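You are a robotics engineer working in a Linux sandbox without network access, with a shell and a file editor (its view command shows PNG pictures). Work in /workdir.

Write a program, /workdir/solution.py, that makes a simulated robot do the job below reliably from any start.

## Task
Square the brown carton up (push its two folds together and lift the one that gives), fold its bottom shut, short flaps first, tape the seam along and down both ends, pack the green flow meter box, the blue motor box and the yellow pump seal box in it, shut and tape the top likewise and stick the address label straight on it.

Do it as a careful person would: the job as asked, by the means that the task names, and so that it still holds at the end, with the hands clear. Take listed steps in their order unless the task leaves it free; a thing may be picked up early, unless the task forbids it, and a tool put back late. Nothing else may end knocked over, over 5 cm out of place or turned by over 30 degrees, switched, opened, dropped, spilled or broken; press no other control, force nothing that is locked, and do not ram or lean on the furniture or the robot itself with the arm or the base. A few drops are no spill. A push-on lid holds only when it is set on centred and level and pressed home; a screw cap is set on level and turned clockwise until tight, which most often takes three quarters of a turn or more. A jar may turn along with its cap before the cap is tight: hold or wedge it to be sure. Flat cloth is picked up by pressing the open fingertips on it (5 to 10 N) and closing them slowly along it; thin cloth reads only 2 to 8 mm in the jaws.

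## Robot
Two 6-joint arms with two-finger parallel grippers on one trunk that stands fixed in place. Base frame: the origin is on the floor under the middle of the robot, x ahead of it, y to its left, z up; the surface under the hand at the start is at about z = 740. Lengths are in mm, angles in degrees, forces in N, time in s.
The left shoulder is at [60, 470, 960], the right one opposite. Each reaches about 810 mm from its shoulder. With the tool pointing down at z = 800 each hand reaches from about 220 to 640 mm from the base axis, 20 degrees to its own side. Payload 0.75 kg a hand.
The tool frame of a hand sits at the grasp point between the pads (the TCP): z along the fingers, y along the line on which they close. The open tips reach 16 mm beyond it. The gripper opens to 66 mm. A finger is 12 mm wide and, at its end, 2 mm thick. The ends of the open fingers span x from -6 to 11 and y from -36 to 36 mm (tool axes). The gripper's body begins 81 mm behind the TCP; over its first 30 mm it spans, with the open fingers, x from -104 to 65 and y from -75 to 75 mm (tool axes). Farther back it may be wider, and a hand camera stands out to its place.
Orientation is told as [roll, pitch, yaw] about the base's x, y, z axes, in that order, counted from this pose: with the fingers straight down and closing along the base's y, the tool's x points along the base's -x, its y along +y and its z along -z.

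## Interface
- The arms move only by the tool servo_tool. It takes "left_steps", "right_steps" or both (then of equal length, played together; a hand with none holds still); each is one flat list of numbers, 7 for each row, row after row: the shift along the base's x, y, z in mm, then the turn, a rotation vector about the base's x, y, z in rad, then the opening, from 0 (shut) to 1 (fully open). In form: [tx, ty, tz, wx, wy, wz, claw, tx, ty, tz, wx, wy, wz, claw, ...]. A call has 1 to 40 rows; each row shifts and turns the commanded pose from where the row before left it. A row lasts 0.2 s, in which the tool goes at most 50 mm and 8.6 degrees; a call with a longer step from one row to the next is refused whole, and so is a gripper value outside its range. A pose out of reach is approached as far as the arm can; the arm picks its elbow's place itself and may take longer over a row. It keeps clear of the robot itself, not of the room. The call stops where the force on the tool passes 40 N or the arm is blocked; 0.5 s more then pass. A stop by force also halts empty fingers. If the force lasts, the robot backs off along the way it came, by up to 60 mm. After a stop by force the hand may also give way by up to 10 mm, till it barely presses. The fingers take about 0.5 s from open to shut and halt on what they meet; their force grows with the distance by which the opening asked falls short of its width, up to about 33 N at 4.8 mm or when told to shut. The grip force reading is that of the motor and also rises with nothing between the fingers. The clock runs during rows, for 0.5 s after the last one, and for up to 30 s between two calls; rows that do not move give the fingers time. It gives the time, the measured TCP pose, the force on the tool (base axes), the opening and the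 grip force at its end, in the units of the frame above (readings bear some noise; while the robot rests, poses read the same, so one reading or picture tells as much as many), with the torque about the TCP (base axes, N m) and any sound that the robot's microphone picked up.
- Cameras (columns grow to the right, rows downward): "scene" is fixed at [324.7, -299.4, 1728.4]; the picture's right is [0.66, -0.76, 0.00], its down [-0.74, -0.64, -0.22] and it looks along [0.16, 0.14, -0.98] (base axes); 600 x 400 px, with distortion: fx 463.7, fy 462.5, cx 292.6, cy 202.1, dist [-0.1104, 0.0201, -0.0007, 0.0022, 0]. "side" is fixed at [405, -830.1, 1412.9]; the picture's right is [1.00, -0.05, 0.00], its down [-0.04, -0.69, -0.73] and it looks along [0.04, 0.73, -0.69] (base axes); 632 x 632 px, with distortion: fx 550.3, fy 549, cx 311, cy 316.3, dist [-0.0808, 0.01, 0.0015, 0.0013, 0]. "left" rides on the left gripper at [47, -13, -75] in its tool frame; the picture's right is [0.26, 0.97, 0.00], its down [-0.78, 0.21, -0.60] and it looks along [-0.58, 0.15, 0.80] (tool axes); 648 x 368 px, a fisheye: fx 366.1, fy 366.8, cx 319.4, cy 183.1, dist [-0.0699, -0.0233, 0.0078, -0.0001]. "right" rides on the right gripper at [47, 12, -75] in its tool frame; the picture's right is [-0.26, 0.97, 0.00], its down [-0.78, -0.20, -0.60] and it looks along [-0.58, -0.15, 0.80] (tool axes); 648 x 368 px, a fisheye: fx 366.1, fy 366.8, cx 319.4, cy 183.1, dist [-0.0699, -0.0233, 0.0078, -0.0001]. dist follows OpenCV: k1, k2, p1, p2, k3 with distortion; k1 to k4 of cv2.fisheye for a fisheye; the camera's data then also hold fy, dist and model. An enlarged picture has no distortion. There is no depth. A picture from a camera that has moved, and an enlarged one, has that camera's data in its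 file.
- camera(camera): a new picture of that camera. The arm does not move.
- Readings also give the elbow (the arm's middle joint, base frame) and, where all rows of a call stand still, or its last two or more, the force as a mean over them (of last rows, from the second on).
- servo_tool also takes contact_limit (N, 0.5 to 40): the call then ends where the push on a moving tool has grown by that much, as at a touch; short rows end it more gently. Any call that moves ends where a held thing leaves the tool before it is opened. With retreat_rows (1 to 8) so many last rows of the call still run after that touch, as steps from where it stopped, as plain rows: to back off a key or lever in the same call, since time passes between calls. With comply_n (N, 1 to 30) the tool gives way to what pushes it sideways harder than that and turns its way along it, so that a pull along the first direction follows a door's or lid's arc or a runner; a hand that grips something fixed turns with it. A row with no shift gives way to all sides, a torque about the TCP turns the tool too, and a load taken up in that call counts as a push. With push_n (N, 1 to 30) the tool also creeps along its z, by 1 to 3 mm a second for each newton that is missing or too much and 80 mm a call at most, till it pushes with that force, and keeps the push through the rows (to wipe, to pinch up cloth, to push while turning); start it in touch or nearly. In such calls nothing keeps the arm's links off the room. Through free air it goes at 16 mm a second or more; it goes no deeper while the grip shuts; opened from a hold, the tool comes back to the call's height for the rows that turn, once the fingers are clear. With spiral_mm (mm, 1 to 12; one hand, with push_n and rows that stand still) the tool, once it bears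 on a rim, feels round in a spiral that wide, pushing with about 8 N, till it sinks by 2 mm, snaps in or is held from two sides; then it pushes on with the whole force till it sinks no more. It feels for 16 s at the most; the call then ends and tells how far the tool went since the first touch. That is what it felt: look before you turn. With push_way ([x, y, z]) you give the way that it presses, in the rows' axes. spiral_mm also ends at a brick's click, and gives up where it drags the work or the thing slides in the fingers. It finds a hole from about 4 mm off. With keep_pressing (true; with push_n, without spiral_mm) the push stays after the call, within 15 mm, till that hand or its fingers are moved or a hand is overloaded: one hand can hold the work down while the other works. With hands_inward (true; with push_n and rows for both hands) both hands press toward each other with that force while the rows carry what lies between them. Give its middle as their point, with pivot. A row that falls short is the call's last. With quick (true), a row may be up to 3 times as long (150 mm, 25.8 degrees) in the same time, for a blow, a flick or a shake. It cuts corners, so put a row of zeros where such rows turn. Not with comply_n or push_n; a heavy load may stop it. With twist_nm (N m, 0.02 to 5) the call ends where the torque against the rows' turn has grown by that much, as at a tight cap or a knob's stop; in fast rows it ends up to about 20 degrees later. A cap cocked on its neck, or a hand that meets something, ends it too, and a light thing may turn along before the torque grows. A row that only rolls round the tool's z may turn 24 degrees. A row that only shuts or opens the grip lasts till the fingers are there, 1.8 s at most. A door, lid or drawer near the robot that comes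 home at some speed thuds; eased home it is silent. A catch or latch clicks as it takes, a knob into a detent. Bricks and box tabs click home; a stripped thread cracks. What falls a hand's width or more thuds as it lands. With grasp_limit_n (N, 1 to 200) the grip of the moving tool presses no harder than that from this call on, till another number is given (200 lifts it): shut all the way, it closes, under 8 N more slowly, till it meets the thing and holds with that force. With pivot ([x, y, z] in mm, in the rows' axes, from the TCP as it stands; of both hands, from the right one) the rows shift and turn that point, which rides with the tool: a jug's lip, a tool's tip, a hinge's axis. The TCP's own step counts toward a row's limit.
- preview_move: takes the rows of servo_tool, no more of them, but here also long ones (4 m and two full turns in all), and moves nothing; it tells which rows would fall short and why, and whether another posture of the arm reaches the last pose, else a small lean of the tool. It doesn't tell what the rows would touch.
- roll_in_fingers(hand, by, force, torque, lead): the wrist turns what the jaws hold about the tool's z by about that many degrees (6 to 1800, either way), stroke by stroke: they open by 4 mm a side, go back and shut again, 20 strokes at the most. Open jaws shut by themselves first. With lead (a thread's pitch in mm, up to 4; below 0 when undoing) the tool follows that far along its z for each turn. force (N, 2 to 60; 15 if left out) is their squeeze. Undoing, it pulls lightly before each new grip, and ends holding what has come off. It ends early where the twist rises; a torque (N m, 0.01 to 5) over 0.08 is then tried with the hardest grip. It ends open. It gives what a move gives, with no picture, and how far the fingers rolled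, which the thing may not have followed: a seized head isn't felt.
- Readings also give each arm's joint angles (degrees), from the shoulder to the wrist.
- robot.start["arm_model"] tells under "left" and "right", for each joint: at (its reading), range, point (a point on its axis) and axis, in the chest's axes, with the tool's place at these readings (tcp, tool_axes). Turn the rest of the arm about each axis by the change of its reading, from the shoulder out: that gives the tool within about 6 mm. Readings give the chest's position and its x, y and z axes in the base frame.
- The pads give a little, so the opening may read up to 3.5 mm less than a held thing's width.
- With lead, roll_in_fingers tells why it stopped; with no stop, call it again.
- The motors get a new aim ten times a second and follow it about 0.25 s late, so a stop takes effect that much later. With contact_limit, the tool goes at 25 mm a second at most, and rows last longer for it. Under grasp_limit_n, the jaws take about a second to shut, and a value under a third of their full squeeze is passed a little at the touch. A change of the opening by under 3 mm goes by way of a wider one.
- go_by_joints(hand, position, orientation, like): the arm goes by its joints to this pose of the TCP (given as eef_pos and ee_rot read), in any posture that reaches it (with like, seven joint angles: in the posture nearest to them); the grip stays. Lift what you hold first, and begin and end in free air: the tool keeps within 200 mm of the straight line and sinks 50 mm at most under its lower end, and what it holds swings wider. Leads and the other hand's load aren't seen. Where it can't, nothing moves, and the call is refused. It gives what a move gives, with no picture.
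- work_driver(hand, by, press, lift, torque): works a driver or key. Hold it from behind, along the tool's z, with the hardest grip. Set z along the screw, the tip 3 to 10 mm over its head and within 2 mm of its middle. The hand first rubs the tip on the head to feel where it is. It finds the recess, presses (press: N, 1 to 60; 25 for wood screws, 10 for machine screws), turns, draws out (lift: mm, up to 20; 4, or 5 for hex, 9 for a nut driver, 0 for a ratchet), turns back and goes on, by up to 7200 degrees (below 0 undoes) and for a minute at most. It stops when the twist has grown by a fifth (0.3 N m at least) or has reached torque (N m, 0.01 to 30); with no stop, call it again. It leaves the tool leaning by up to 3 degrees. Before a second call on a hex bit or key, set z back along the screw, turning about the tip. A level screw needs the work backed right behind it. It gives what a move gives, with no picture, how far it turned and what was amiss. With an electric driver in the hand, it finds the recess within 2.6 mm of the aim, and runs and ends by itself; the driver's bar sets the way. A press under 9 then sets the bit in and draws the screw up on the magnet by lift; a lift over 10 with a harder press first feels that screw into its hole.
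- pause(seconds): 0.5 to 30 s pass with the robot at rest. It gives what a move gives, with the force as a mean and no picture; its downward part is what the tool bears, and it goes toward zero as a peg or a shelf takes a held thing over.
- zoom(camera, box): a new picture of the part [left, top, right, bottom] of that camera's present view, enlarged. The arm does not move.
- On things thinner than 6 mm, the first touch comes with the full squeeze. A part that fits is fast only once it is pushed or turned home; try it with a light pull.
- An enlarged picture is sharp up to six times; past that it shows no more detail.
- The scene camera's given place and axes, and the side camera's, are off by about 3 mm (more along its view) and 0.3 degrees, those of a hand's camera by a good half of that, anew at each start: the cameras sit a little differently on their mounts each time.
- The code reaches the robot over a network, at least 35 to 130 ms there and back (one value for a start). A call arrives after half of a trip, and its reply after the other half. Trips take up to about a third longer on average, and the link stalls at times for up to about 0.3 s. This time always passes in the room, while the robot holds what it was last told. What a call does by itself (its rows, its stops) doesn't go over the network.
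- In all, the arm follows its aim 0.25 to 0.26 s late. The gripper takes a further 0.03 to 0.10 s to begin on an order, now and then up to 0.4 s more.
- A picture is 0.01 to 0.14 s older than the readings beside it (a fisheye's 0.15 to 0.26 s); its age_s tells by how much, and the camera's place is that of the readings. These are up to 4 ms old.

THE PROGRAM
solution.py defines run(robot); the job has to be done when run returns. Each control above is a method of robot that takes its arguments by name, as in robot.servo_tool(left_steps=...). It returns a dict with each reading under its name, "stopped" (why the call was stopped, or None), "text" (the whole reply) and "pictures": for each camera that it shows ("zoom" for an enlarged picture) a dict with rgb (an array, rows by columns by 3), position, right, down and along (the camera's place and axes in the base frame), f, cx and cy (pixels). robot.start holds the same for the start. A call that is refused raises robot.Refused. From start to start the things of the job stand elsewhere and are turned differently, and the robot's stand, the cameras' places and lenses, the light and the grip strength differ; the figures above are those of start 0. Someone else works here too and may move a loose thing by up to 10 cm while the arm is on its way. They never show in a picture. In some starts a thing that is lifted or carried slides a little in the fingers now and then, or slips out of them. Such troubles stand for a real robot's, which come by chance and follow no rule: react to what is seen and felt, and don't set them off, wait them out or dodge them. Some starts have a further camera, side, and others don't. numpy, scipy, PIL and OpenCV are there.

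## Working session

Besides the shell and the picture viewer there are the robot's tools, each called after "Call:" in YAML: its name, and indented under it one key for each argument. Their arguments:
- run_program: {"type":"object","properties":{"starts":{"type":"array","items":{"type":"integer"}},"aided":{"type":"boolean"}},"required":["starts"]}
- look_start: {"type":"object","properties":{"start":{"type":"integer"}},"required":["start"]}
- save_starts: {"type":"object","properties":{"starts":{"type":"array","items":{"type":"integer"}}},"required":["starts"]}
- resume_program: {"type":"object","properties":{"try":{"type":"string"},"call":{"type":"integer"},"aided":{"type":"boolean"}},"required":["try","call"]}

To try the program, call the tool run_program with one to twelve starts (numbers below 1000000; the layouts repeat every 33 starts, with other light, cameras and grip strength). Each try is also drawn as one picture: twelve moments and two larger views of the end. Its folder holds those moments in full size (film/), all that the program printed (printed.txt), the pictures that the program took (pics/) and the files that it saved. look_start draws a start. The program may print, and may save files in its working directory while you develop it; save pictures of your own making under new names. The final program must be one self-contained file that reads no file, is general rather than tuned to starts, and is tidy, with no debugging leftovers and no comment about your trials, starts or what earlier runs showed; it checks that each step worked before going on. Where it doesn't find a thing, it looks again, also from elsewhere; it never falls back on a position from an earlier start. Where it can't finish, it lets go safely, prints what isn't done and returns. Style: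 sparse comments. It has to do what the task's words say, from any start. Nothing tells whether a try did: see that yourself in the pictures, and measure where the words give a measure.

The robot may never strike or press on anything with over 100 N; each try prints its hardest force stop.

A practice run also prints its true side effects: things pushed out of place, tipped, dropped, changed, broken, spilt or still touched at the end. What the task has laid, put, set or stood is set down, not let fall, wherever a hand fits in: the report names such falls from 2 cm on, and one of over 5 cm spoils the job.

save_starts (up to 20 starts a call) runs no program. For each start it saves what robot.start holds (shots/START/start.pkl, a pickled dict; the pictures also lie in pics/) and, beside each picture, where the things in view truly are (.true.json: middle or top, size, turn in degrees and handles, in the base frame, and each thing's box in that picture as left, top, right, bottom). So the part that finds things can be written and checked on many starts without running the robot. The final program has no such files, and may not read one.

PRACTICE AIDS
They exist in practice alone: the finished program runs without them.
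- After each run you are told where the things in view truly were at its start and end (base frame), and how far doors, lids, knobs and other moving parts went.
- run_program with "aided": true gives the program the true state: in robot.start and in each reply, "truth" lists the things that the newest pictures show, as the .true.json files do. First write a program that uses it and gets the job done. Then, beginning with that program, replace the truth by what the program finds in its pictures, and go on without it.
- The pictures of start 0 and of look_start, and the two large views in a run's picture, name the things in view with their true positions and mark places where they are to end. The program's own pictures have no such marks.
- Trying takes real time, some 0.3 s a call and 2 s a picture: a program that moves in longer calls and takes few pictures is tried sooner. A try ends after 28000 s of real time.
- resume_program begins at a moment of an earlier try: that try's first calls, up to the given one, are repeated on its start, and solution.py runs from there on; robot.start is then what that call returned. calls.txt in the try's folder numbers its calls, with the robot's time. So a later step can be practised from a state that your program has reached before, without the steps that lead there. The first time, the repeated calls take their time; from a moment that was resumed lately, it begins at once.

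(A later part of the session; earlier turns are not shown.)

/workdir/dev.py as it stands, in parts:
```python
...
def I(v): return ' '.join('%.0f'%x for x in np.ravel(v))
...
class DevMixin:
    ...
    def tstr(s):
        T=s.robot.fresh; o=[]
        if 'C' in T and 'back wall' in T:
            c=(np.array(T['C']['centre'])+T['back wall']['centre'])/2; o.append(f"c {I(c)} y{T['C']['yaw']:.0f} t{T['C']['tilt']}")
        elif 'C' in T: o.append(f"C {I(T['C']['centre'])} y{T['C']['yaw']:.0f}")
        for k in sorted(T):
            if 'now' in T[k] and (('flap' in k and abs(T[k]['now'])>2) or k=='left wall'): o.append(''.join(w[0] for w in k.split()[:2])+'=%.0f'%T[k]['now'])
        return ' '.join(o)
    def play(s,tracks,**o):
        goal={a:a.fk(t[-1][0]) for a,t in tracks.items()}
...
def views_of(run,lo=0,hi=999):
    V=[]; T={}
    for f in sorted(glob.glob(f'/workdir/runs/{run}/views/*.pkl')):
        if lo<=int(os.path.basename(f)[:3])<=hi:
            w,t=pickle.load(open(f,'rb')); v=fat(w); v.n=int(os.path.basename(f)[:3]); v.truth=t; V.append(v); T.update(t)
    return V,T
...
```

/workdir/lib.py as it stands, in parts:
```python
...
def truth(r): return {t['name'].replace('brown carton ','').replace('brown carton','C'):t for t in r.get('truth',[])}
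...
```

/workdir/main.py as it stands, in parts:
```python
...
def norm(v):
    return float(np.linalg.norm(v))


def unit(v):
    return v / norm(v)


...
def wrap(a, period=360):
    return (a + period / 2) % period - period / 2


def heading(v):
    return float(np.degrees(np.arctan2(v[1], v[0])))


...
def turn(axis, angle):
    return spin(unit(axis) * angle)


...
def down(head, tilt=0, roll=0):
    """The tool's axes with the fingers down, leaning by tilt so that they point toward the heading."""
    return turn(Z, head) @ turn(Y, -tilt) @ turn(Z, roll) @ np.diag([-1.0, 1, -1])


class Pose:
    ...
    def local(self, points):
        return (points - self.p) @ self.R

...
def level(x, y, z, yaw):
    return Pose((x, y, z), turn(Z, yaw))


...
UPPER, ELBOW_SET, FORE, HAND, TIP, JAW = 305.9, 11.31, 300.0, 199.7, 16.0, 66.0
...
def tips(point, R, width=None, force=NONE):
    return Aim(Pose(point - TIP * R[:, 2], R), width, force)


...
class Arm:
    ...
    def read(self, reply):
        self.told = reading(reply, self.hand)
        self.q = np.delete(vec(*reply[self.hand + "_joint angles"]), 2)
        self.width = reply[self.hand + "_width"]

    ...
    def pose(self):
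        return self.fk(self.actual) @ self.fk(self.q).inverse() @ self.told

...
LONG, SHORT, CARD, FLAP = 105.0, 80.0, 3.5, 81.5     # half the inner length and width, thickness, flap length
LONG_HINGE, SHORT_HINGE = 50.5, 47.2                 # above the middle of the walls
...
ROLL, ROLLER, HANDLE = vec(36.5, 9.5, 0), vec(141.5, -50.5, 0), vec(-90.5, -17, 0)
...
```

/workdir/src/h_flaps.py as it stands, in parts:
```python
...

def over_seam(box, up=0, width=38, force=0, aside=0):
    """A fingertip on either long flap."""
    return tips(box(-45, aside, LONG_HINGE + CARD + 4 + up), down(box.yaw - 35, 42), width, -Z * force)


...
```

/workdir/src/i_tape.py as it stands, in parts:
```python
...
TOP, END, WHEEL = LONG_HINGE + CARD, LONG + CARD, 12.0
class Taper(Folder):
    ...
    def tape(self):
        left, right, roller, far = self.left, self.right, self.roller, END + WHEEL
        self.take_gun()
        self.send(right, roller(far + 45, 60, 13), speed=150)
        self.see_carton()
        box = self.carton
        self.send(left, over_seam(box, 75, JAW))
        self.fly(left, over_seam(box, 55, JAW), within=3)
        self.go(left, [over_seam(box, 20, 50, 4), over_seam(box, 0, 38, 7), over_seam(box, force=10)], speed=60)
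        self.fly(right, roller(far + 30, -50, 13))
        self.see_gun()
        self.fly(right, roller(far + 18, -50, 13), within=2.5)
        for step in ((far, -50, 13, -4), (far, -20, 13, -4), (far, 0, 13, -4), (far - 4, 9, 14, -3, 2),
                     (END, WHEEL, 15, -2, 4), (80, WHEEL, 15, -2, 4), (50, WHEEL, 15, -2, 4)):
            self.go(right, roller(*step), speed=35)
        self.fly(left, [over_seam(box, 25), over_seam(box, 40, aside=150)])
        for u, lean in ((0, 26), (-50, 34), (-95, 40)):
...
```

```bash
cd /workdir; W=190 ./rl 068 27 '^#|FLAPS|MARK'
```

```text
== 068_start27
#129 208s crease_longs:1492 L 428 -21 1069 e 1 1 1 r1 w0 f9 | c 399 -126 871 y148 t90 lb=84 lw=88 rb=84 
#130 212s crease_longs:1493 R 386 -148 1050 e -2 2 -2 r1 w66 f13 | c 399 -126 871 y148 t90 lb=84 lw=88 rb=84 
#131 213s crease_longs:1494 L 412 -47 1034 e -1 1 1 r0 w0 f12 | R 386 -148 975 e 2 -3 1 r0 w66 f4 | c 399 -126 871 y148 t90 lb=84 lw=88 rb=84 
#132 214s crease_longs:1494 R 386 -148 975 e -1 1 -1 r0 w66 f6 | c 399 -126 871 y148 t90 lb=84 lw=88 rb=84 
#133 215s crease_longs:1495 R 386 -148 934 e -1 -1 3 r0 w66 f12 F 0 0 -3 | c 399 -126 871 y148 t90 lb=89 lw=88 rb=89 
#134 216s crease_longs:1497 L 412 -47 1019 e -0 1 7 r1 w0 f9 F 0 0 -1 | c 399 -126 871 y148 t90 lb=89 lw=88 rb=89 
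#135 217s crease_longs:1497 L 406 -57 1019 e -2 -2 6 r1 w0 f11 F -1 -2 -4 | c 399 -126 871 y148 t90 fb=9 lb=89 lw=88 rb=89 
#136 218s crease_longs:1497 L 399 -69 1016 e -1 -1 6 r1 w0 f9 F -1 -2 -4 | c 399 -126 871 y148 t90 fb=18 lb=89 lw=88 rb=90 
#137 219s crease_longs:1497 L 390 -83 1009 e -0 -0 5 r1 w0 f12 F -1 -2 -4 | c 399 -126 871 y148 t90 fb=29 lb=90 lw=88 rb=90 
#138 220s crease_longs:1497 L 383 -95 999 e -2 -1 3 r0 w0 f10 F -1 -2 -4 | c 399 -126 871 y148 t90 fb=42 lb=90 lw=88 rb=90 
#139 222s crease_longs:1498 R 343 -216 1065 e 0 1 2 r0 w66 f12 | c 398 -128 872 y147 t90 fb=43 lb=88 lw=88 rb=85 
#140 223s crease_longs:1500 L 378 -105 988 e -5 -3 -0 r1 w0 f11 F -1 -1 -4 | c 397 -127 872 y147 t90 fb=53 lb=88 lw=88 rb=86 
#141 224s crease_longs:1500 L 374 -113 976 e -2 -1 2 r1 w0 f13 F -1 -1 -4 | c 398 -128 871 y147 t90 fb=60 lb=89 lw=88 rb=87 
#142 228s crease_longs:1501 R 388 -207 1034 e -1 -1 -0 r0 w0 f8 | c 397 -128 871 y147 t90 fb=60 lb=89 lw=88 rb=87 
#143 229s crease_longs:1503 R 388 -207 1019 e -0 -0 4 r1 w0 f8 F 0 0 -1 | c 397 -128 871 y147 t90 fb=60 lb=89 lw=88 rb=87 
#144 230s crease_longs:1503 R 394 -197 1019 e 1 1 2 r1 w0 f13 F 1 2 -4 | c 397 -128 871 y147 t90 bb=8 fb=60 lb=89 lw=88 rb=87 
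#145 231s crease_longs:1503 R 402 -184 1016 e 0 0 2 r1 w0 f11 F 1 2 -4 | c 397 -128 871 y147 t90 bb=17 fb=60 lb=89 lw=88 rb=87 
#146 232s crease_longs:1503 R 410 -171 1009 e 0 0 1 r1 w0 f12 F 1 2 -4 | c 397 -128 871 y147 t90 bb=29 fb=60 lb=89 lw=88 rb=87 
#147 232s crease_longs:1503 R 418 -158 999 e 1 0 1 r1 w0 f11 F 1 2 -4 | c 398 -128 871 y147 t90 bb=40 fb=60 lb=89 lw=88 rb=88 
#148 234s crease_longs:1503 R 423 -149 988 e 0 -0 -0 r1 w0 f10 F 1 1 -4 | c 397 -128 871 y147 t90 bb=50 fb=60 lb=89 lw=88 rb=88 
#149 234s crease_longs:1503 R 427 -141 976 e 0 -1 0 r0 w0 f10 F 1 1 -4 | c 397 -128 871 y147 t90 bb=58 fb=60 lb=89 lw=88 rb=89 
#151 240s crease_longs:1505 L 421 -28 1033 e 0 0 0 r0 w0 f18 | R 373 -223 1035 e -2 0 -0 r1 w0 f6 | c 397 -128 871 y147 t90 bb=30 fb=34 lb=87 lw=89 rb=86 
#152 241s press_longs:1511 L 411 -44 998 e -3 -1 1 r0 w0 f4 | R 384 -206 1000 e 0 -0 -1 r0 w0 f5 | c 397 -128 871 y147 t90 bb=30 fb=34 lb=87 lw=89 rb=86 
#153 242s press_longs:1511 L 411 -44 998 e -2 1 -3 r1 w0 f9 | c 397 -128 871 y147 t90 bb=30 fb=34 lb=87 lw=89 rb=86 
#154 243s press_longs:1511 L 411 -44 998 e 1 1 -2 r0 w0 f9 | c 397 -128 871 y147 t90 bb=30 fb=34 lb=87 lw=89 rb=86 
#155 244s press_longs:1513 L 404 -55 990 e -4 -3 4 r0 w0 f16 F -1 -1 -1 | R 391 -195 992 e -1 0 -1 r1 w0 f10 F 1 1 -1 | c 397 -128 871 y147 t90 bb=30 fb=34 lb=87 lw=89 rb=86 
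#156 245s press_longs:1513 L 398 -64 983 e -2 -1 5 r0 w0 f17 F -1 -1 -2 | R 397 -186 985 e -0 -1 -1 r0 w0 f10 F 1 1 -2 | c 398 -127 871 y147 t90 bb=40 fb=40 lb=87 lw=89 rb=87 
#157 246s press_longs:1513 L 393 -72 974 e -3 0 1 r0 w0 f10 F -1 -2 -4 | R 402 -178 976 e -1 -1 -1 r0 w0 f9 F 1 2 -4 | c 398 -127 871 y147 t90 bb=51 fb=55 lb=88 lw=90 rb=88 
#158 247s press_longs:1513 L 389 -79 964 e -3 1 0 r0 w0 f7 F -1 -1 -6 | R 406 -172 966 e -0 -2 -1 r0 w0 f10 F 1 1 -6 | c 398 -127 871 y147 t90 bb=64 fb=68 lb=89 lw=90 rb=88 
#159 248s press_longs:1513 L 386 -83 952 e -2 1 0 r0 w0 f8 F -1 -1 -6 | R 408 -167 954 e -1 -2 -4 r1 w0 f9 F 1 1 -6 | c 398 -128 871 y147 t90 bb=81 fb=82 lb=89 lw=90 rb=89 
#160 249s press_longs:1513 L 385 -85 941 e 0 2 2 r0 w0 f11 F 0 0 -8 | R 409 -165 943 e -1 -3 -2 r1 w0 f12 F 0 0 -8 | c 398 -128 871 y147 t90 bb=90 fb=90 lb=90 lw=90 rb=90 
#162 254s press_longs:1515 L 426 -20 1033 e 2 0 3 r1 w0 f7 | R 369 -230 1035 e 0 -2 2 r0 w0 f10 | c 398 -130 871 y147 t90 bb=51 fb=51 lb=88 lw=88 rb=88 
#163 259s b:6 L 318 590 1044 e -3 -2 4 r1 w0 f9 | R 318 -590 1044 e -1 1 -0 r0 w0 f5 | c 398 -130 871 y147 t90 bb=51 
FLAPS 53 86 52 86 true [50.6]
MARK shut1 166 t 260
#167 265s take_gun:1609 R 458 -541 857 e -0 1 -1 r0 w66 f10 | c 398 -130 871 y147 t90 bb=51 lb=88 lw=88 
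#170 267s take_gun:1614 R 459 -541 817 e -1 -0 -0 r1 w66 f4 | c 398 -130 871 y147 t90 bb=51 lb=88 lw=88 
#171 268s take_gun:1615 R 459 -541 807 e -0 1 1 r0 w66 f5 | c 398 -130 871 y147 t90 bb=51 lb=88 lw=88 
#172 269s take_gun:1616 R 459 -541 767 e -1 -2 1 r0 w66 f5 | c 398 -130 871 y147 t90 bb=51 lb=88 lw=88 
#173 270s take_gun:1617 R 459 -541 767 e -1 -2 0 r0 w22 f5 | c 398 -130 871 y147 t90 bb=51 lb=88 lw=88 
#174 272s take_gun:1627 R 459 -541 797 e -2 -2 -2 r1 w22 f11 | c 398 -130 871 y147 t90 bb=51 lb=88 lw=88 
#175 274s take_gun:1628 R 459 -541 917 e -1 -2 -1 r1 w22 f10 | c 398 -130 871 y147 t90 bb=51 lb=88 lw=88 
#176 279s bend_wrist:1633 R 508 -565 1083 e 1 1 2 r0 w22 f11 | C 444 -62 871 y147 bb=51 lb=88 lw=88 
#178 284s tape:1667 R 531 -212 1175 e -2 2 -1 r0 w22 f14 | c 398 -130 871 y147 t90 bb=51 fb=51 lb=88 lw=88 rb=88 
#181 289s tape:1670 L 358 -94 1017 e -1 -0 -1 r0 w66 f16 | c 398 -130 871 y147 t90 bb=51 fb=51 lb=88 lw=88 rb=88 
#182 290s tape:1671 L 358 -94 997 e 0 1 1 r0 w66 f6 | c 398 -130 871 y147 t90 bb=51 fb=51 lb=88 lw=88 rb=88 
#183 292s tape:1672 L 358 -94 942 e -1 2 1 r1 w38 f20 F 0 0 -10 | c 392 -132 871 y148 t90 bb=51 fb=90 ft=2 lb=90 lw=89 rb=90 
#184 294s tape:1673 R 519 -204 1065 e 1 -3 3 r1 w22 f2 | c 392 -132 871 y148 t90 bb=51 fb=90 ft=2 lb=90 lw=89 rb=90 
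#187 295s tape:1675 R 510 -201 1063 e -1 2 -2 r1 w22 f15 | c 392 -132 871 y148 t90 bb=51 fb=90 ft=2 lb=90 lw=89 rb=90 
#188 295s tape:1675 R 510 -201 1063 e -0 -1 0 r0 w22 f16 | c 392 -132 871 y148 t90 bb=51 fb=90 ft=2 lb=90 lw=89 rb=90 
#189 296s tape:1678 R 495 -191 1063 e -0 -2 1 r5 w22 f18 F -3 2 0 | c 392 -132 871 y148 t90 bb=51 fb=90 lb=90 lw=89 rb=90  heard: rip
#190 298s tape:1678 R 495 -191 1093 e -1 -0 -0 r5 w22 f15 F -3 2 0 | c 392 -132 871 y148 t90 bb=51 fb=90 lb=90 lw=89 rb=90  heard: rip
#191 299s tape:1678 R 495 -191 1113 e -3 1 2 r5 w22 f12 F -3 2 0 | c 392 -132 871 y148 t90 bb=51 fb=90 lb=90 lw=89 rb=90  heard: rip
#192 300s tape:1678 R 489 -187 1122 e -5 4 -1 r5 w22 f15 F -3 2 -2 | c 392 -132 871 y148 t90 bb=51 fb=90 lb=90 lw=89 rb=90 
#193 301s tape:1678 R 479 -181 1125 e -3 2 -4 r3 w22 f14 F -2 1 -4 | c 392 -132 871 y148 t90 bb=51 fb=90 lb=90 lw=89 rb=90 
#194 303s tape:1678 R 455 -166 1125 e -6 4 1 r3 w22 f11 F -2 1 -4 | c 392 -132 871 y148 t90 bb=51 fb=90 ft=2 lb=90 lw=89 rb=90 
#195 304s tape:1678 R 430 -149 1125 e -5 3 1 r3 w22 f11 F -2 1 -4 | c 392 -132 871 y148 t90 bb=51 fb=90 ft=2 lb=90 lw=89 rb=90 
#196 307s tape:1679 L 440 32 982 e 2 2 -3 r1 w38 f15 | c 393 -131 871 y148 t90 bb=51 fb=90 ft=2 lb=90 lw=89 rb=90 
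#197 310s tape:1681 R 358 -103 1119 e -6 2 1 r4 w22 f9 F -2 1 -4 | c 393 -131 871 y148 t90 bb=51 fb=90 ft=2 lb=90 lw=89 rb=90  heard: snap
#198 313s tape:1681 R 296 -62 1110 e -5 1 1 r4 w22 f7 F -2 1 -4 | c 393 -131 871 y148 t90 bb=51 fb=90 ft=2 lb=90 lw=89 rb=90 
#199 315s tape:1681 R 243 -28 1102 e -5 2 1 r4 w22 f9 F -2 1 -4 | c 390 -130 873 y148 t90 bb=51 fb=90 ft=2 lb=90 lw=89 rb=90 
#200 318s tape:1682 L 461 -101 961 e -4 -2 4 r0 w30 f22 | c 390 -130 874 y148 t90 bb=51 fb=90 ft=2 lb=90 lw=89 rb=90 
#201 319s tape:1683 L 461 -101 941 e 0 1 3 r0 w30 f21 F 0 0 -9 | c 392 -130 871 y149 t90 bb=51 fb=90 ft=2 lb=90 lw=89 rb=90 
#202 320s tape:1686 R 227 -18 1099 e -10 3 -7 r5 w22 f11 F -2 1 -3 | c 392 -130 871 y149 t90 bb=51 fb=90 ft=2 lb=90 lw=89 rb=90 
#203 322s tape:1686 R 193 4 1084 e -4 -0 1 r0 w22 f12 F -1 1 0 | c 392 -130 871 y149 t90 bb=51 fb=90 ft=2 lb=90 lw=89 rb=90 
#204 323s tape:1686 R 185 9 1061 e -1 -1 2 r2 w22 f3 | c 392 -130 871 y149 t90 bb=51 fb=90 ft=2 lb=90 lw=89 rb=90 
#205 324s tape:1686 R 195 3 1057 e 15 -6 2 r7 w22 f16 F 3 -2 0 | c 392 -130 871 y149 t90 bb=51 fb=90 ft=2 lb=90 lw=89 rb=90 
#206 325s tape:1686 R 195 3 1037 e 13 -4 13 r9 w22 f8 F 3 -2 0 | c 392 -130 871 y149 t90 bb=51 fb=90 ft=2 lb=90 lw=89 rb=90 
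#207 326s tape:1686 R 195 3 1017 e 12 -4 14 r10 w24 f9 F 3 -2 0 | c 392 -130 871 y149 t90 bb=51 fb=90 ft=2 lb=90 lw=89 rb=90 
#208 328s tape:1689 R 189 7 1042 e 0 -1 16 r4 w24 f3 | c 392 -130 871 y149 t90 bb=51 fb=90 ft=2 lb=90 lw=89 rb=90 
#209 329s tape:1689 R 172 18 1048 e -1 -2 1 r2 w22 f12 | c 392 -130 871 y149 t90 bb=51 fb=90 ft=3 lb=90 lw=89 rb=90 
#210 330s tape:1689 R 156 28 1055 e -2 -1 1 r2 w22 f11 | c 392 -130 871 y149 t90 bb=51 fb=90 ft=3 lb=90 lw=89 rb=90 
#211 331s tape:1689 R 139 39 1062 e -1 -1 1 r2 w22 f12 | c 392 -130 871 y149 t90 bb=51 fb=90 ft=3 lb=90 lw=89 rb=90 
#212 332s tape:1689 R 122 50 1066 e -2 -1 1 r2 w22 f12 | c 392 -130 871 y149 t90 bb=51 fb=90 ft=3 lb=90 lw=89 rb=90 
#213 334s tape:1689 R 105 61 1066 e -1 -2 1 r2 w22 f13 | c 392 -130 871 y149 t90 bb=51 fb=90 ft=3 lb=90 lw=89 rb=90 
#214 334s tape:1689 R 88 72 1066 e -1 -2 2 r1 w22 f12 | c 392 -130 871 y149 t90 bb=51 fb=90 ft=3 lb=90 lw=89 rb=90 
#215 336s tape:1689 R 72 83 1066 e -1 -2 2 r2 w22 f13 | c 392 -130 871 y149 t90 bb=51 fb=90 ft=3 lb=90 lw=89 rb=90 
#216 336s tape:1689 R 55 94 1066 e -2 -1 2 r2 w22 f14 | c 392 -130 871 y149 t90 bb=51 fb=90 ft=3 lb=90 lw=89 rb=90 
```

View /workdir/runs/068_start27/film.png

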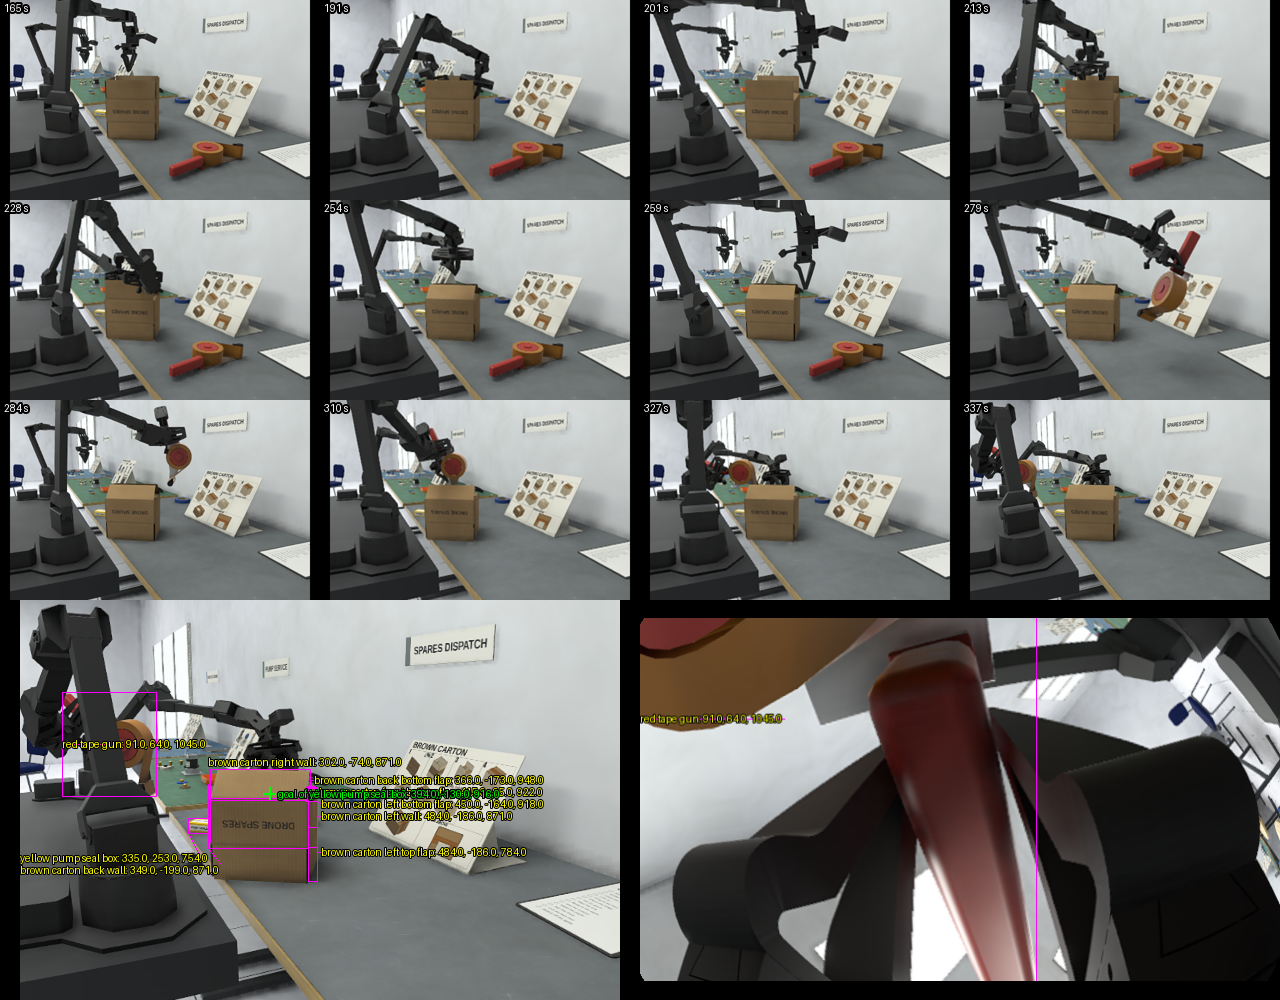

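```bash
cd /workdir && cat ex.py | sed -n 1,200p; ls runs/068_start27/views runs/068_start27/film; cat t10.py sh.py
```

```text
import sys; sys.path.insert(0,'/workdir')
from lib import *
def tr(b): return truth(b.last)
def box(b):
    T=tr(b)
    a,c=A(T['C']['centre']),A(T['back wall']['centre']); l,r=A(T['left wall']['centre']),A(T['right wall']['centre'])
    u=unit((l-r)*[1,1,0]); v=unit((a-c)*[1,1,0]); return (a+c)/2,u*np.sign(u[0]),v*np.sign(v[1])
def bshow(b,tag):
    c,u,v=box(b); T=tr(b)
    o=' '.join(''.join(w[0] for w in k.split())+'=%.0f'%T[k]['now'] for k in sorted(T) if 'flap' in k and abs(T[k]['now'])>1.5)
    print(f"  [{tag}] c {c.round()} u {np.degrees(np.arctan2(u[1],u[0])):.0f} v {np.degrees(np.arctan2(v[1],v[0]))-90:.0f} {o}")
def head(v): return np.degrees(np.arctan2(v[1],v[0]))
def crease(b,h,hinge,e,move=np.zeros(3),side=25,top=62):
    k=np.cross(Z,e); t=k*np.sign(k[1]); Rb=down(head(t),side)
    def at(th,r=70): Q=rot(k,th); return hinge+Q@Z*r,Q@Rb
    p,R=at(0)
    b.path({h:[(p-R[:,2]*50,R,.8),(p,)]},v=150); b.go(h,g=0.); bshow(b,'pinched')
    hinge=hinge+Z*3+move
    b.path({h:[at(0),at(20),at(40),at(top)]},v=80,w=40); bshow(b,'bent'); b.show(h)
    b.path({h:[at(45),at(30)]},v=80,w=40); bshow(b,'back')
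    p,R=at(30)
    b.path({h:[(p,R,.4),(p,R,.4),(p-R[:,2]*45,R,.6)]},v=100); bshow(b,'free')
def tuck(b,h,hinge,e,squeeze,depth=25):
    k=np.cross(Z,e); t=k*np.sign(k[1]); R=down(head(t),12); o=hinge+t*10-R[:,2]*16
    b.path({h:[(o+e*8+Z*90,R,.6),(o+e*8+Z*60,)]},v=150)
    b.go(h,o+e*8+Z*20,v=60); bshow(b,'half'); b.show(h)
    b.go(h,o+e*8-Z*depth,v=60); bshow(b,'down'); b.show(h)
    if squeeze:
        b.path({h:[(o+e*4-Z*depth,R,.4),(o-Z*depth,R,.2),(None,None,0.)]},v=30); bshow(b,'squeezed'); b.show(h)
        b.path({h:[(o+e*4-Z*depth,R,.3),(o+e*8-Z*depth,R,.6)]},v=30)
    b.go(h,o+e*8+Z*110,v=120); bshow(b,'rest')
def ramp(b,h,hinge,e,t0=28,depth=22,log=True):
    k=np.cross(Z,e); t=k*np.sign(k[1]); R=down(head(t),12); o=hinge+t*10
    def at(x,z,tl): Q=rot(k,tl)@R; return o+e*x+Z*z-Q[:,2]*16,Q
    b.path({h:[(*at(-20,115,t0),0.),at(-20,78,t0)]},v=150)
    for x,z,tl in ((-12,64,t0),(5,48,t0),(28,26,t0),(40,5,15),(40,-depth,0)):
        b.go(h,*at(x,z,tl),v=50); bshow(b,f'{x},{z}'); b.show(h)
    b.go(h,*at(35,110,0),v=120); bshow(b,'rest')
def onflap(hinge,e,th,r,R,gap=4):
    a=np.radians(th); return hinge+r*(e*np.sin(a)+Z*np.cos(a))+gap*(Z*np.sin(a)-e*np.cos(a))-16*R[:,2],R
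def finger(tip,R,w,e):
    "pose that puts the outer corner of the finger on the side e at tip"
    y=R[:,1]*np.sign(R[:,1]@e); return tip-16*R[:,2]-y*(w/2+2),R,w/66
def shortway(c,u,th,gap=2,up=0,zh=47.2):
    v=np.cross(Z,u); out={}; a=np.radians(th); r=64-th/12; w=np.clip(th-30,0,60)
    for h,e,s,lean in (('left',u,-1,np.interp(th,[0,90,120],[25,22,12])),('right',-u,1,np.interp(th,[0,60],[-8,0]))):
        R=rot(np.cross(e,Z),lean)@down(head(v*s),12)
        tip=c-e*105+Z*(zh+up)+v*s*8+r*(e*np.sin(a)+Z*np.cos(a))+gap*(Z*np.sin(a)-e*np.cos(a))
        out[h]=finger(tip,R,w,e)
    return out
def shortway(c,u,th,gap=3,up=0,r=None,ff=17):
    v=np.cross(Z,u); out={}; a=np.radians(th); r=r or np.interp(th,[0,90,140],[64,56,38])
    for h,e,s,lean in (('left',u,-1,np.interp(th,[0,90,120],[25,25,15])),('right',-u,1,np.interp(th,[0,60,110],[-5,5,15]))):
        R=rot(np.cross(e,Z),lean)@down(head(v*s),14)
        tip=c-e*105+Z*(47.2+up)+v*s*12+r*(e*np.sin(a)+Z*np.cos(a))+gap*(Z*np.sin(a)-e*np.cos(a))+e*ff*np.cos(a)*min(1,th/20)
        out[h]=(tip-16*R[:,2],R,0.)
    return out
def longway(c,u,th,gap=3,up=0,ff=20):
    v=np.cross(Z,u); out={}; a=np.radians(th); r=np.interp(th,[0,90],[64,52])
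    for h,e,hd in (('left',-v,-80),('right',v,60)):
        R=down(hd,45)
        tip=c-e*80+Z*(50.5+up)+r*(e*np.sin(a)+Z*np.cos(a))+gap*(Z*np.sin(a)-e*np.cos(a))+e*ff*np.cos(a)*min(1,th/20)
        out[h]=(tip-16*R[:,2],R,0.)
    return out
def seq(*ds): return {h:[d[h] for d in ds] for h in ds[0]}
def longway(c,u,th,gap=3,up=0,f=6.5):
    v=np.cross(Z,u); out={}; a=np.radians(th); r=np.interp(th,[0,90],[62,52])
    for h,e,hd in (('left',-v,-80),('right',v,60)):
        R=down(hd,45); n=e*np.cos(a)-Z*np.sin(a)
        tip=c-e*80+Z*(50.5+up)+r*(e*np.sin(a)+Z*np.cos(a))-gap*n
        out[h]=push(h,tip-16*R[:,2],R,n*f*min(1,th/20),0.)
    return out
def cradle(c,u,x,z,tilt,F=0):
    v=np.cross(Z,u); R=rot(u,tilt)@down(head(u),0)
    tip=c-v*(80-x)+Z*(50.5+z); y=R[:,1]*np.sign(R[:,1]@v)
    return push('right',tip-16*R[:,2]-y*33,R,A(F)*np.ones(3),1.)
def leftflap(c,u,th,r,gap=3,up=0,f=6.5,g=0.,du=0):
    v=np.cross(Z,u); a=np.radians(th); e=-v; R=down(-75,48); n=e*np.cos(a)-Z*np.sin(a)
    tip=c-e*80+Z*(50.5+up)+r*(e*np.sin(a)+Z*np.cos(a))-gap*n+u*du
    return push('left',tip-16*R[:,2],R,n*f,g)
def holdshort(c,u,z,off=-25,tilt=10):
    v=np.cross(Z,u); R=down(head(v),tilt)
    return c+v*off+Z*(50.5+z)-16*R[:,2],R,1.
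def edge(c,u,th,Fh,Fv,up=0,hd=-88,d=24,du=-10):
    v=np.cross(Z,u); a=np.radians(th); R=down(hd,np.interp(th,[0,30,90],[86,82,62]))
    d=np.interp(th,[0,60,90],[d,d*.7,-10])
    pt=c+v*(80-81.5*np.sin(a))+Z*(50.5+81.5*np.cos(a)+3.5*np.sin(a)+up)+u*du
    tip=pt+R[:,2]*d-R[:,0]*(6+.325*max(d,0))
    return push('left',tip-16*R[:,2],R,-v*Fh-Z*Fv,0.)
def edge(c,u,th,Fh,Fv,up=0,h='left',du=-15):
    v=np.cross(Z,u)*(1 if h=='left' else -1); a=np.radians(th); T=[0,30,50,65,80,90]
    hd=head(-v)+(np.interp(th,[30,90],[30,55]) if h=='left' else np.interp(th,[30,90],[30,5]))
    R=down(hd,np.interp(th,T,[86,80,68,55,48,45])); d=np.interp(th,T,[24,20,10,-8,-18,-24])
    r=81.5+min(d,0); d=max(d,0)
    pt=c+v*(80-r*np.sin(a))+Z*(50.5+r*np.cos(a)+3.5*np.sin(a)+up)+u*du
    tip=pt+R[:,2]*d-R[:,0]*(6+.325*d)
    return push(h,tip-16*R[:,2],R,-v*Fh-Z*Fv,0.)
def both(c,u,du,F,up=0,g=1.,off=0,lean=0,tilt=42):
    v=np.cross(Z,u); R=down(head(-v)+55,tilt); R=rot(rot(Z,head(-v)+55)@X,lean)@R
    return push('left',c+u*du+v*off+Z*(54+4+up)-16*R[:,2],R,-Z*F,g)
def face(c,u,th,Fh=0,Fv=0,gap=0,up=0,h='left',du=-25,r=62):
    v=np.cross(Z,u)*(1 if h=='left' else -1); a=np.radians(th)
    R=down(-72,45) if h=='left' else down(60,36)
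    n=v*np.cos(a)+Z*np.sin(a)
    tip=c+v*(80-r*np.sin(a))+Z*(50.5+r*np.cos(a)+up)+u*du+n*(3.5+4+gap)
    return push(h,tip-16*R[:,2],R,-v*Fh-Z*Fv,0.)
def edge(c,u,th,Fh,Fv,up=0,h='left',du=-20,d=28,back=0):
    v=np.cross(Z,u)*(1 if h=='left' else -1); a=np.radians(th)
    R=down(head(-v)+30,np.interp(th,[0,45],[98,88]))
    pt=c+v*(80+back-81.5*np.sin(a))+Z*(50.5+81.5*np.cos(a)+3.5*np.sin(a)+up)+u*du
    tip=pt+R[:,2]*d-R[:,0]*(6+.325*d)
    return push(h,tip-16*R[:,2],R,-v*Fh-Z*Fv,0.)
def jway(h,q0,q1,step=6):
    n=int(np.abs(A(q1)-q0).max()/step)+1
    return [fk(h,q0+(A(q1)-q0)*t)[:2] for t in np.linspace(0,1,n+1)[1:]]
RT=rot(Z,180)@R0; PT=A([-45,-17,-2.])
def roller(c,u,x,z,lam,F=(0,0),side=0):
    G=gunG(head(u)+180,lam); v=np.cross(Z,u); r=c+u*x+Z*(54+z)+v*side
    return r+G@(PT-[141.5,-50.5,0]),G@RT
def rollnow(b,c,u):
    p,R=b.pose('right'); G=R@RT.T; r=p-G@(PT-[141.5,-50.5,0])-c; v=np.cross(Z,u)
    return A([r@u,r@v,r[2]-54,np.degrees(np.arctan2(G[:,0]@u,-G[2,0])),np.degrees(np.arcsin(G[2,2]))]).round()
def box(b):
    T=tr(b)
    if 'C' in T and 'back wall' in T:
        a,c=A(T['C']['centre']),A(T['back wall']['centre']); u=rot(Z,T['C']['yaw'])@X; v=unit((a-c)*[1,1,0])
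        b.m['box']=(a+c)/2,u*np.sign(u[0]),v*np.sign(v[1])
    elif 'C' in T and 'box' in b.m:
        a=A(T['C']['centre']); u=rot(Z,T['C']['yaw'])@X; u=u*np.sign(u[0]); v=np.cross(Z,u)
        b.m['box']=a-v*81.7*np.sign((a-b.m['box'][0])@v),u,v
    return b.m['box']
def rolltrue(b,c,u):
    t=tr(b).get('red tape gun')
    if not t: return None
    v=np.cross(Z,u); d=A(t['centre'])-A(t['handles'][0]); lam=np.arctan2(d@u,-d[2])-np.arctan2(17,93); tl=np.arcsin(d@v/94.5)
    G=rot(u,np.degrees(tl))@gunG(head(u)+180,np.degrees(lam)); r=A(t['centre'])+G@[141.5,-50.5,0]-c
    return A([r@u,r@v,r[2]-54,np.degrees(lam),np.degrees(tl)]).round()
def heard(b):
    t=b.last['text']; return t[t.find('heard'):].split('\n')[0] if 'heard' in t else ''
def flipway(c,u,phi,F,zg,gap=0,tilt=25):
    v=np.cross(Z,u); Q=rot(v,-phi); R=Q@frame(v,u); R=rot(Q@u,-tilt*np.cos(np.radians(phi)))@R
    L=down(head(-v)+30,50); m=c+Z*zg
    return {'left':push('left',m+v*(83.5+4+gap)-16*L[:,2],L,-v*F,0.),'right':push('right',m-v*(83.5+2+gap)-16*R[:,2],R,v*F,1.)}
def flipway(c,u,phi,F,zg,gap=0,tilt=25):
    v=np.cross(Z,u); Q=rot(v,25-phi); R=Q@frame(v,u); R=rot(Q@u,-tilt*np.cos(np.radians(phi)))@R
    L=down(head(-v)+30,50); m=c+Z*zg
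    return {'left':push('left',m+v*(83.5+4+gap)-16*L[:,2],L,-v*F,0.),'right':push('right',m-v*(83.5+2+gap)-16*R[:,2],R,v*F,1.)}
def splay(c,u,th,Fh,Fv,up=0,inn=0):
    out={}
    for h,s,hd,tl in (('left',1,42,42),('right',-1,-10,22)):
        v=np.cross(Z,u)*s; a=np.radians(th); R=down(head(-v)+hd,tl+th*.2)
        pt=c+v*(80-inn+81.5*np.sin(a))+Z*(50.5+81.5*np.cos(a)+up)
        tip=pt+R[:,2]*20-v*13
        out[h]=push(h,tip-16*R[:,2],R,v*Fh-Z*Fv,0.)
    return out
def lean(h,p,R,far=592):
    p=A(p,float); d=(p-SH[h])*[1,1,0]; k=np.cross(d,Z)
    for a in range(0,70,2):
        Q=rot(k,a)@R
        if np.linalg.norm(p-L3*Q[:,2]-SH[h])<far: break
    return p,Q
def reach(b,h,p,R,g=None,n=2,**k):
    b.go(h,p,R,g,**k)
    for i in range(n):
        e=p-b.pose(h)[0]
        if np.linalg.norm(e)<2: break
        b.by(h,e,v=60)
    return b.cmd[h][0]-p
def flat(tip,hd,tilt,s=1):
    d=rot(Z,hd)@rot(Y,tilt)@X; R=frame(d,Z*s); return A(tip,float)-16*d,R
runs/068_start27/film:
00_165s.png
01_191s.png
02_201s.png
03_213s.png
04_228s.png
05_254s.png
06_259s.png
07_279s.png
08_284s.png
09_310s.png
10_327s.png
11_337s.png

runs/068_start27/views:
127_scene.pkl
128_side.pkl
164_scene.pkl
165_side.pkl
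168_scene.pkl
169_side.pkl
179_scene.pkl
180_side.pkl
185_scene.pkl
186_side.pkl
217_scene.pkl
218_side.pkl
from dev import *
ims=[]
for run,n in [a.split(':') for a in sys.argv[1:]]:
    V,T=views_of(run,int(n),int(n)+1); ims+=[draw(v,box=(410,-110,880),rad=330,size=380) for v in V]
while len(ims)%4: ims.append(ims[0]*0)
cv2.imwrite('v/s.png',np.vstack([np.hstack(ims[i:i+4]) for i in range(0,len(ims),4)]))
#!/usr/bin/env python3
"sh.py RUN_startS pattern [cols] [w]: contact sheet of a run's saved pictures -> v/s.png"
import sys,glob,os
from lib import sheet
a=sys.argv[1:]
run=sorted(glob.glob('/workdir/runs/'+a[0]+'*'))[0]; a=a[1:]
fs=[f for p in a[0].split(',') for f in sorted(glob.glob(run+'/'+p+'.png'))]
cols=int(a[1]) if len(a)>1 else 3; w=int(a[2]) if len(a)>2 else 500
sheet(fs,'/workdir/v/s.png',cols,w,w); print(run,len(fs))
```

```bash
cd /workdir && ./py t10.py 068_start27:179 068_start27:185; cat runs/042_start5/printed.txt | cut -c1-200 | head -20; cat runs/043_start5/printed.txt | cut -c1-200 | head -20; grep -n "both(" runs/04[2-6]_start5/solution.py 2>/dev/null | cut -c1-260; ls runs/043_start5
```

```text
state mismatch 0.6000000000000227
 r p 360 -637 814 e 3 4 7 r -1 1 1 F 2 0 4 w66 q -28 16 121 -2 44 142
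 r p 360 -638 774 e 2 3 7 r -1 1 0 F 1 -1 5 w22
 r p 541 -665 1054 e 91 -285 -76 r 62 48 -86 F 10 -5 -5 w22 q -22 1 114 -58 -0 112
  [held] c [ 396. -126.  871.] u -29 v -30 bbf=90 fbf=89 lbf=90 rbf=90
       e [ 5. -9. 29.] [  91. -284.  -75.]
[310. -38.  13. -30.  23.]
(array([ 613., -464.,  971.]), 82.0, 67, array([ 610., -536., 1034.])) (array([ 613.9, -479.6, 1011.3]), array([[ 0.11,  0.51,  0.85],
       [ 0.84,  0.41, -0.35],
       [-0.53,  0.75, -0.39]]))
MARK ready 123 t 242.6
state mismatch 0.6000000000000227
 r p 360 -637 813 e 3 4 6 r -1 1 1 F 2 0 4 w66 q -28 16 121 -2 44 143
 r p 360 -637 773 e 2 3 6 r -1 1 0 F -4 3 3 w22
 r p 510 -565 1071 e 3 1 -12 r 1 2 1 F 11 -1 -2 w22 q -12 -10 118 3 15 2
 r p 538 -572 1154 e 4 -2 -22 r 1 3 -0 F 9 0 -2 w22 q -12 -10 118 -0 -13 6
 r p 500 -333 1113 e 0 -3 -17 r -1 2 -1 F -10 0 -6 w22 q -6 4 113 -81 -70 50
  [held] c [ 395. -130.  871.] u -29 v -30 bbf=90 fbf=89 lbf=90 rbf=90
       e [ 5. -9. 29.] [  0.  -3. -17.]
[154.  -9. -54.  12.   2.]
(array([ 558., -225., 1028.]), -37.0, 89, array([ 527., -205., 1116.])) (array([ 524.6, -202.2, 1060.6]), array([[ 0.17, -0.86,  0.49],
       [-0.13,  0.47,  0.87],
       [-0.98, -0.21, -0.03]]))
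MARK ready 125 t 250.1
runs/042_start5/solution.py:9:    b.path({'left':[both(c,u,-45,0,90)],h:[(b.cmd[h][0]+[-20,-90,40],)]})
runs/042_start5/solution.py:15:    b.path({'left':[both(c,u,-45,0,45),both(c,u,-45,4,20,.75),both(c,u,-45,7,0,.58),both(c,u,-45,10,0,.58)]},v=60); bshow(b,'held'); errs()
runs/043_start5/solution.py:9:    b.path({'left':[both(c,u,-45,0,90)],h:[(b.cmd[h][0]+[-20,-90,40],)]})
runs/043_start5/solution.py:17:    b.path({'left':[both(c,u,-45,0,45),both(c,u,-45,4,20,.75),both(c,u,-45,7,0,.58),both(c,u,-45,10,0,.58)]},v=60); bshow(b,'held'); errs()
runs/045_start5/solution.py:10:    p=both(c,u,-45,0,30)[0]
runs/046_start5/solution.py:10:    p=both(c,u,-45,0,30)[0]
a.pkl
a.png
b.pkl
b.png
calls.txt
film
film.png
log.pkl
pics
printed.txt
solution.py
```

View /workdir/v/s.png

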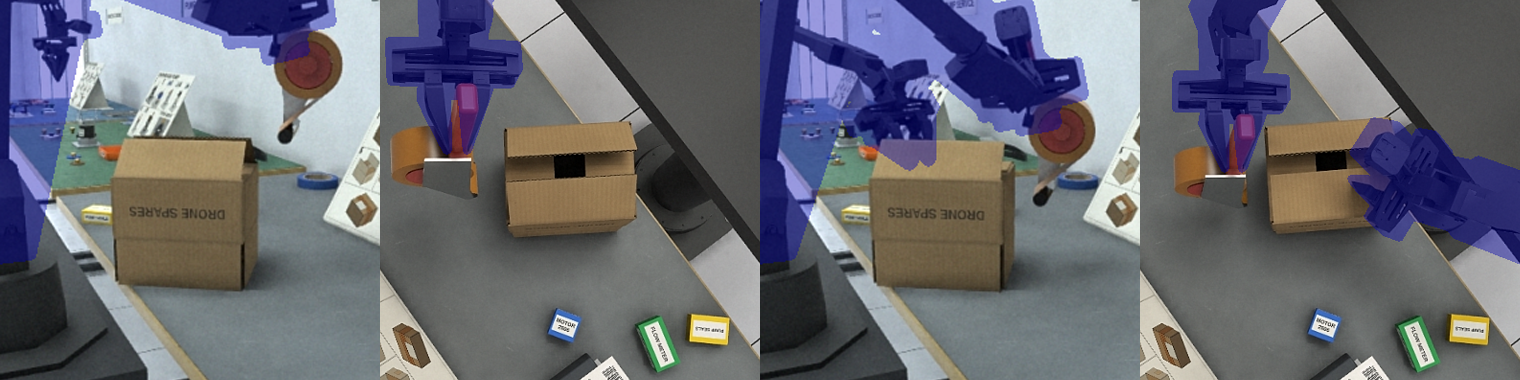

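```bash
cd /workdir && cat > t12.py <<'E'
from dev import *
V,T=views_of('068_start27',179,218)
for v in V: print(v.n,v.name,v.truth.get('red tape gun'))
print(T.keys())
E
./py t12.py; tail -5 runs/068_start27/calls.txt; cat runs/048_start5/printed.txt | cut -c1-170 | head -40
```

```text
179 scene {'name': 'red tape gun', 'centre': [551.0, -222.0, 1133.0], 'size': [307.0, 125.0, 58.0], 'yaw': -13.0, 'tilt': 95, 'foot_top_z': [967.0, 1298.0], 'handles': [[516.0, -208.0, 1219.0]]}
180 side {'name': 'red tape gun', 'centre': [551.0, -222.0, 1133.0], 'size': [307.0, 125.0, 58.0], 'yaw': -13.0, 'tilt': 95, 'foot_top_z': [967.0, 1298.0], 'handles': [[516.0, -208.0, 1219.0]]}
185 scene {'name': 'red tape gun', 'centre': [543.0, -219.0, 1028.0], 'size': [307.0, 125.0, 58.0], 'yaw': -13.0, 'tilt': 95, 'foot_top_z': [862.0, 1193.0], 'handles': [[507.0, -205.0, 1114.0]]}
186 side {'name': 'red tape gun', 'centre': [543.0, -219.0, 1027.0], 'size': [307.0, 125.0, 58.0], 'yaw': -13.0, 'tilt': 95, 'foot_top_z': [862.0, 1193.0], 'handles': [[507.0, -205.0, 1114.0]]}
217 scene {'name': 'red tape gun', 'centre': [91.0, 64.0, 1045.0], 'size': [307.0, 125.0, 58.0], 'yaw': -31.0, 'tilt': 92, 'foot_top_z': [894.0, 1197.0], 'handles': [[23.0, 106.0, 1097.0]]}
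218 side {'name': 'red tape gun', 'centre': [91.0, 64.0, 1045.0], 'size': [307.0, 125.0, 58.0], 'yaw': -31.0, 'tilt': 92, 'foot_top_z': [894.0, 1197.0], 'handles': [[23.0, 106.0, 1097.0]]}
dict_keys(['C', 'green flow meter box', 'inside', 'blue motor box', 'yellow pump seal box', 'address label', 'red tape gun', 'left bottom flap', 'front bottom flap', 'back bottom flap', 'left wall', 'right bottom flap', 'back wall', 'left top flap', 'right wall', 'front top flap', 'right top flap'])
214 334.5 s servo_tool
215 335.5 s servo_tool
216 336.4 s servo_tool
217 336.5 s camera
218 336.6 s camera
state mismatch 0.9999999999998437
(-95, 0, 38) read [-89.  -7.  -5.  39.   1.] true [-52.   1.  10.  48.   0.] w24 [ 1. -0.  0.] heard: rip
(-120, 0, 42) read [-113.   -6.   -6.   43.    1.] true [-77. -10.  11.  53.  -5.] w24 [-1. -2.  0.] heard: rip
(-135, 0, 42) read [-128.   -6.   -6.   43.    1.] true [-92.  -8.  11.  53.  -4.] w24 [-1. -2.  0.] heard: rip
(-145, 0, 42) read [-138.   -6.   -6.   43.    1.] true [-102.   -8.   11.   53.   -4.] w24 [-1. -2.  0.] 
(-155, 0, 42) read [-152.  -11.  -16.   42.    2.] true [-142.  -10.  -20.   41.   -4.] w22 [-1. -2.  0.] 
(-150, -12, 48) read [-150.   -7.  -24.   47.    2.] true [-138.   -8.  -28.   46.   -4.] w22 [-1. -2.  0.] 
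(-138, -25, 48) read [-141.   -7.  -36.   48.    2.] true [-128.   -8.  -39.   47.   -4.] w22 [-1. -2.  0.] 
(-130, -40, 48) read [-133.   -7.  -50.   48.    2.] true [-120.   -7.  -53.   47.   -4.] w22 [-1. -2.  0.] 
(-130, -55, 48) read [-134.   -7.  -64.   47.    2.] true [-122.   -9.  -67.   47.   -4.] w22 [-1. -2.  0.] 
MARK down 164 t 294.8
(-130, -55, 38) read [-141.   -7.  -71.   38.    2.] true [-127.   -8.  -72.   38.   -4.] w22 [-1. -2.  0.] 
(-130, -55, 28) read [-151.   -5.  -66.   28.    2.] true [-139.   -4.  -68.   28.   -3.] w22 [-1. -2.  0.] 
(-135, -55, 15) read [-163.   -3.  -58.   14.    0.] true [-152.   -0.  -58.   14.   -1.] w22 [-1. -2.  0.] 
(-170, -55, 15) read [-174.  -11.  -66.   15.    2.] true [-164.  -10.  -67.   14.   -4.] w22 [-1. -3.  0.] 
(-200, 0, 25) read [-198.  -12.  -26.   25.    4.] true [-190.  -13.  -29.   24.   -6.] w22 [-1. -3.  0.] 
MARK cut 175 t 306.3
```

```bash
cd /workdir && python3 - <<'E'
p='dev.py'; s=open(p).read()
s=s.replace("        return ' '.join(o)\n","""        if 'red tape gun' in T and s.right in s.held and s.held[s.right][0]=='gun' and 'C' in T and 'back wall' in T and T['red tape gun']['tilt']>60:
            g=T['red tape gun']; B=level(*c,wrap(T['C']['yaw']+30,180)-30); d=unit(np.array(g['centre'])-g['handles'][0])
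            zs=[unit(turn(d,a)@np.cross(d,np.cross(-B.v,d))) for a in np.arange(-25,25,.25)]
            z=min(zs,key=lambda z:abs(np.degrees(np.arccos(z[2]))-g['tilt'])*.3+abs(wrap(heading(turn(z,-10.4)@d)-g['yaw'],180))*max(.05,norm((turn(z,-10.4)@d)[:2])))
            x=turn(z,-10.4)@d; G=Pose(g['centre'],np.column_stack([x,np.cross(z,x),z])); E=s.right.pose@s.held[s.right][1].pose
            f=lambda G,B:I([*(B.local(G(*ROLLER))-(0,0,TOP)),np.degrees(np.arctan2(G.u@B.u,-G.u[2])),np.degrees(np.arcsin(G.w[2]))])
            o=[x for x in o if not x.endswith('=90') and x[:2]!='lw']+['G',f(G,B),'est',f(E,s.carton)]
        return ' '.join(o)
""")
open(p,'w').write(s)
p='src/h_flaps.py'; s=open(p).read()
s=s.replace('''def over_seam(box, up=0, width=38, force=0, aside=0):
    """A fingertip on either long flap."""
    return tips(box(-45, aside, LONG_HINGE + CARD + 4 + up), down(box.yaw - 35, 42), width, -Z * force)''','''def over_seam(box, up=0, width=None, force=0, aside=0):
    """A fingertip on either long flap."""
    return tips(box(-45, aside - 4, LONG_HINGE + CARD + 4 + up), down(box.yaw - 27, 42), width, -Z * force)''')
open(p,'w').write(s)
p='src/i_tape.py'; s=open(p).read()
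s=s.replace("[over_seam(box, 20, 50, 4), over_seam(box, 0, 38, 7), over_seam(box, force=10)]","[over_seam(box, 40), over_seam(box, 15, JAW, 6), over_seam(box, 0, 50, 11)]")
open(p,'w').write(s)
E
./mk; H=1 ./py chk.py 260 2>&1 | tail
```

```text
t
128.40000000000003
```

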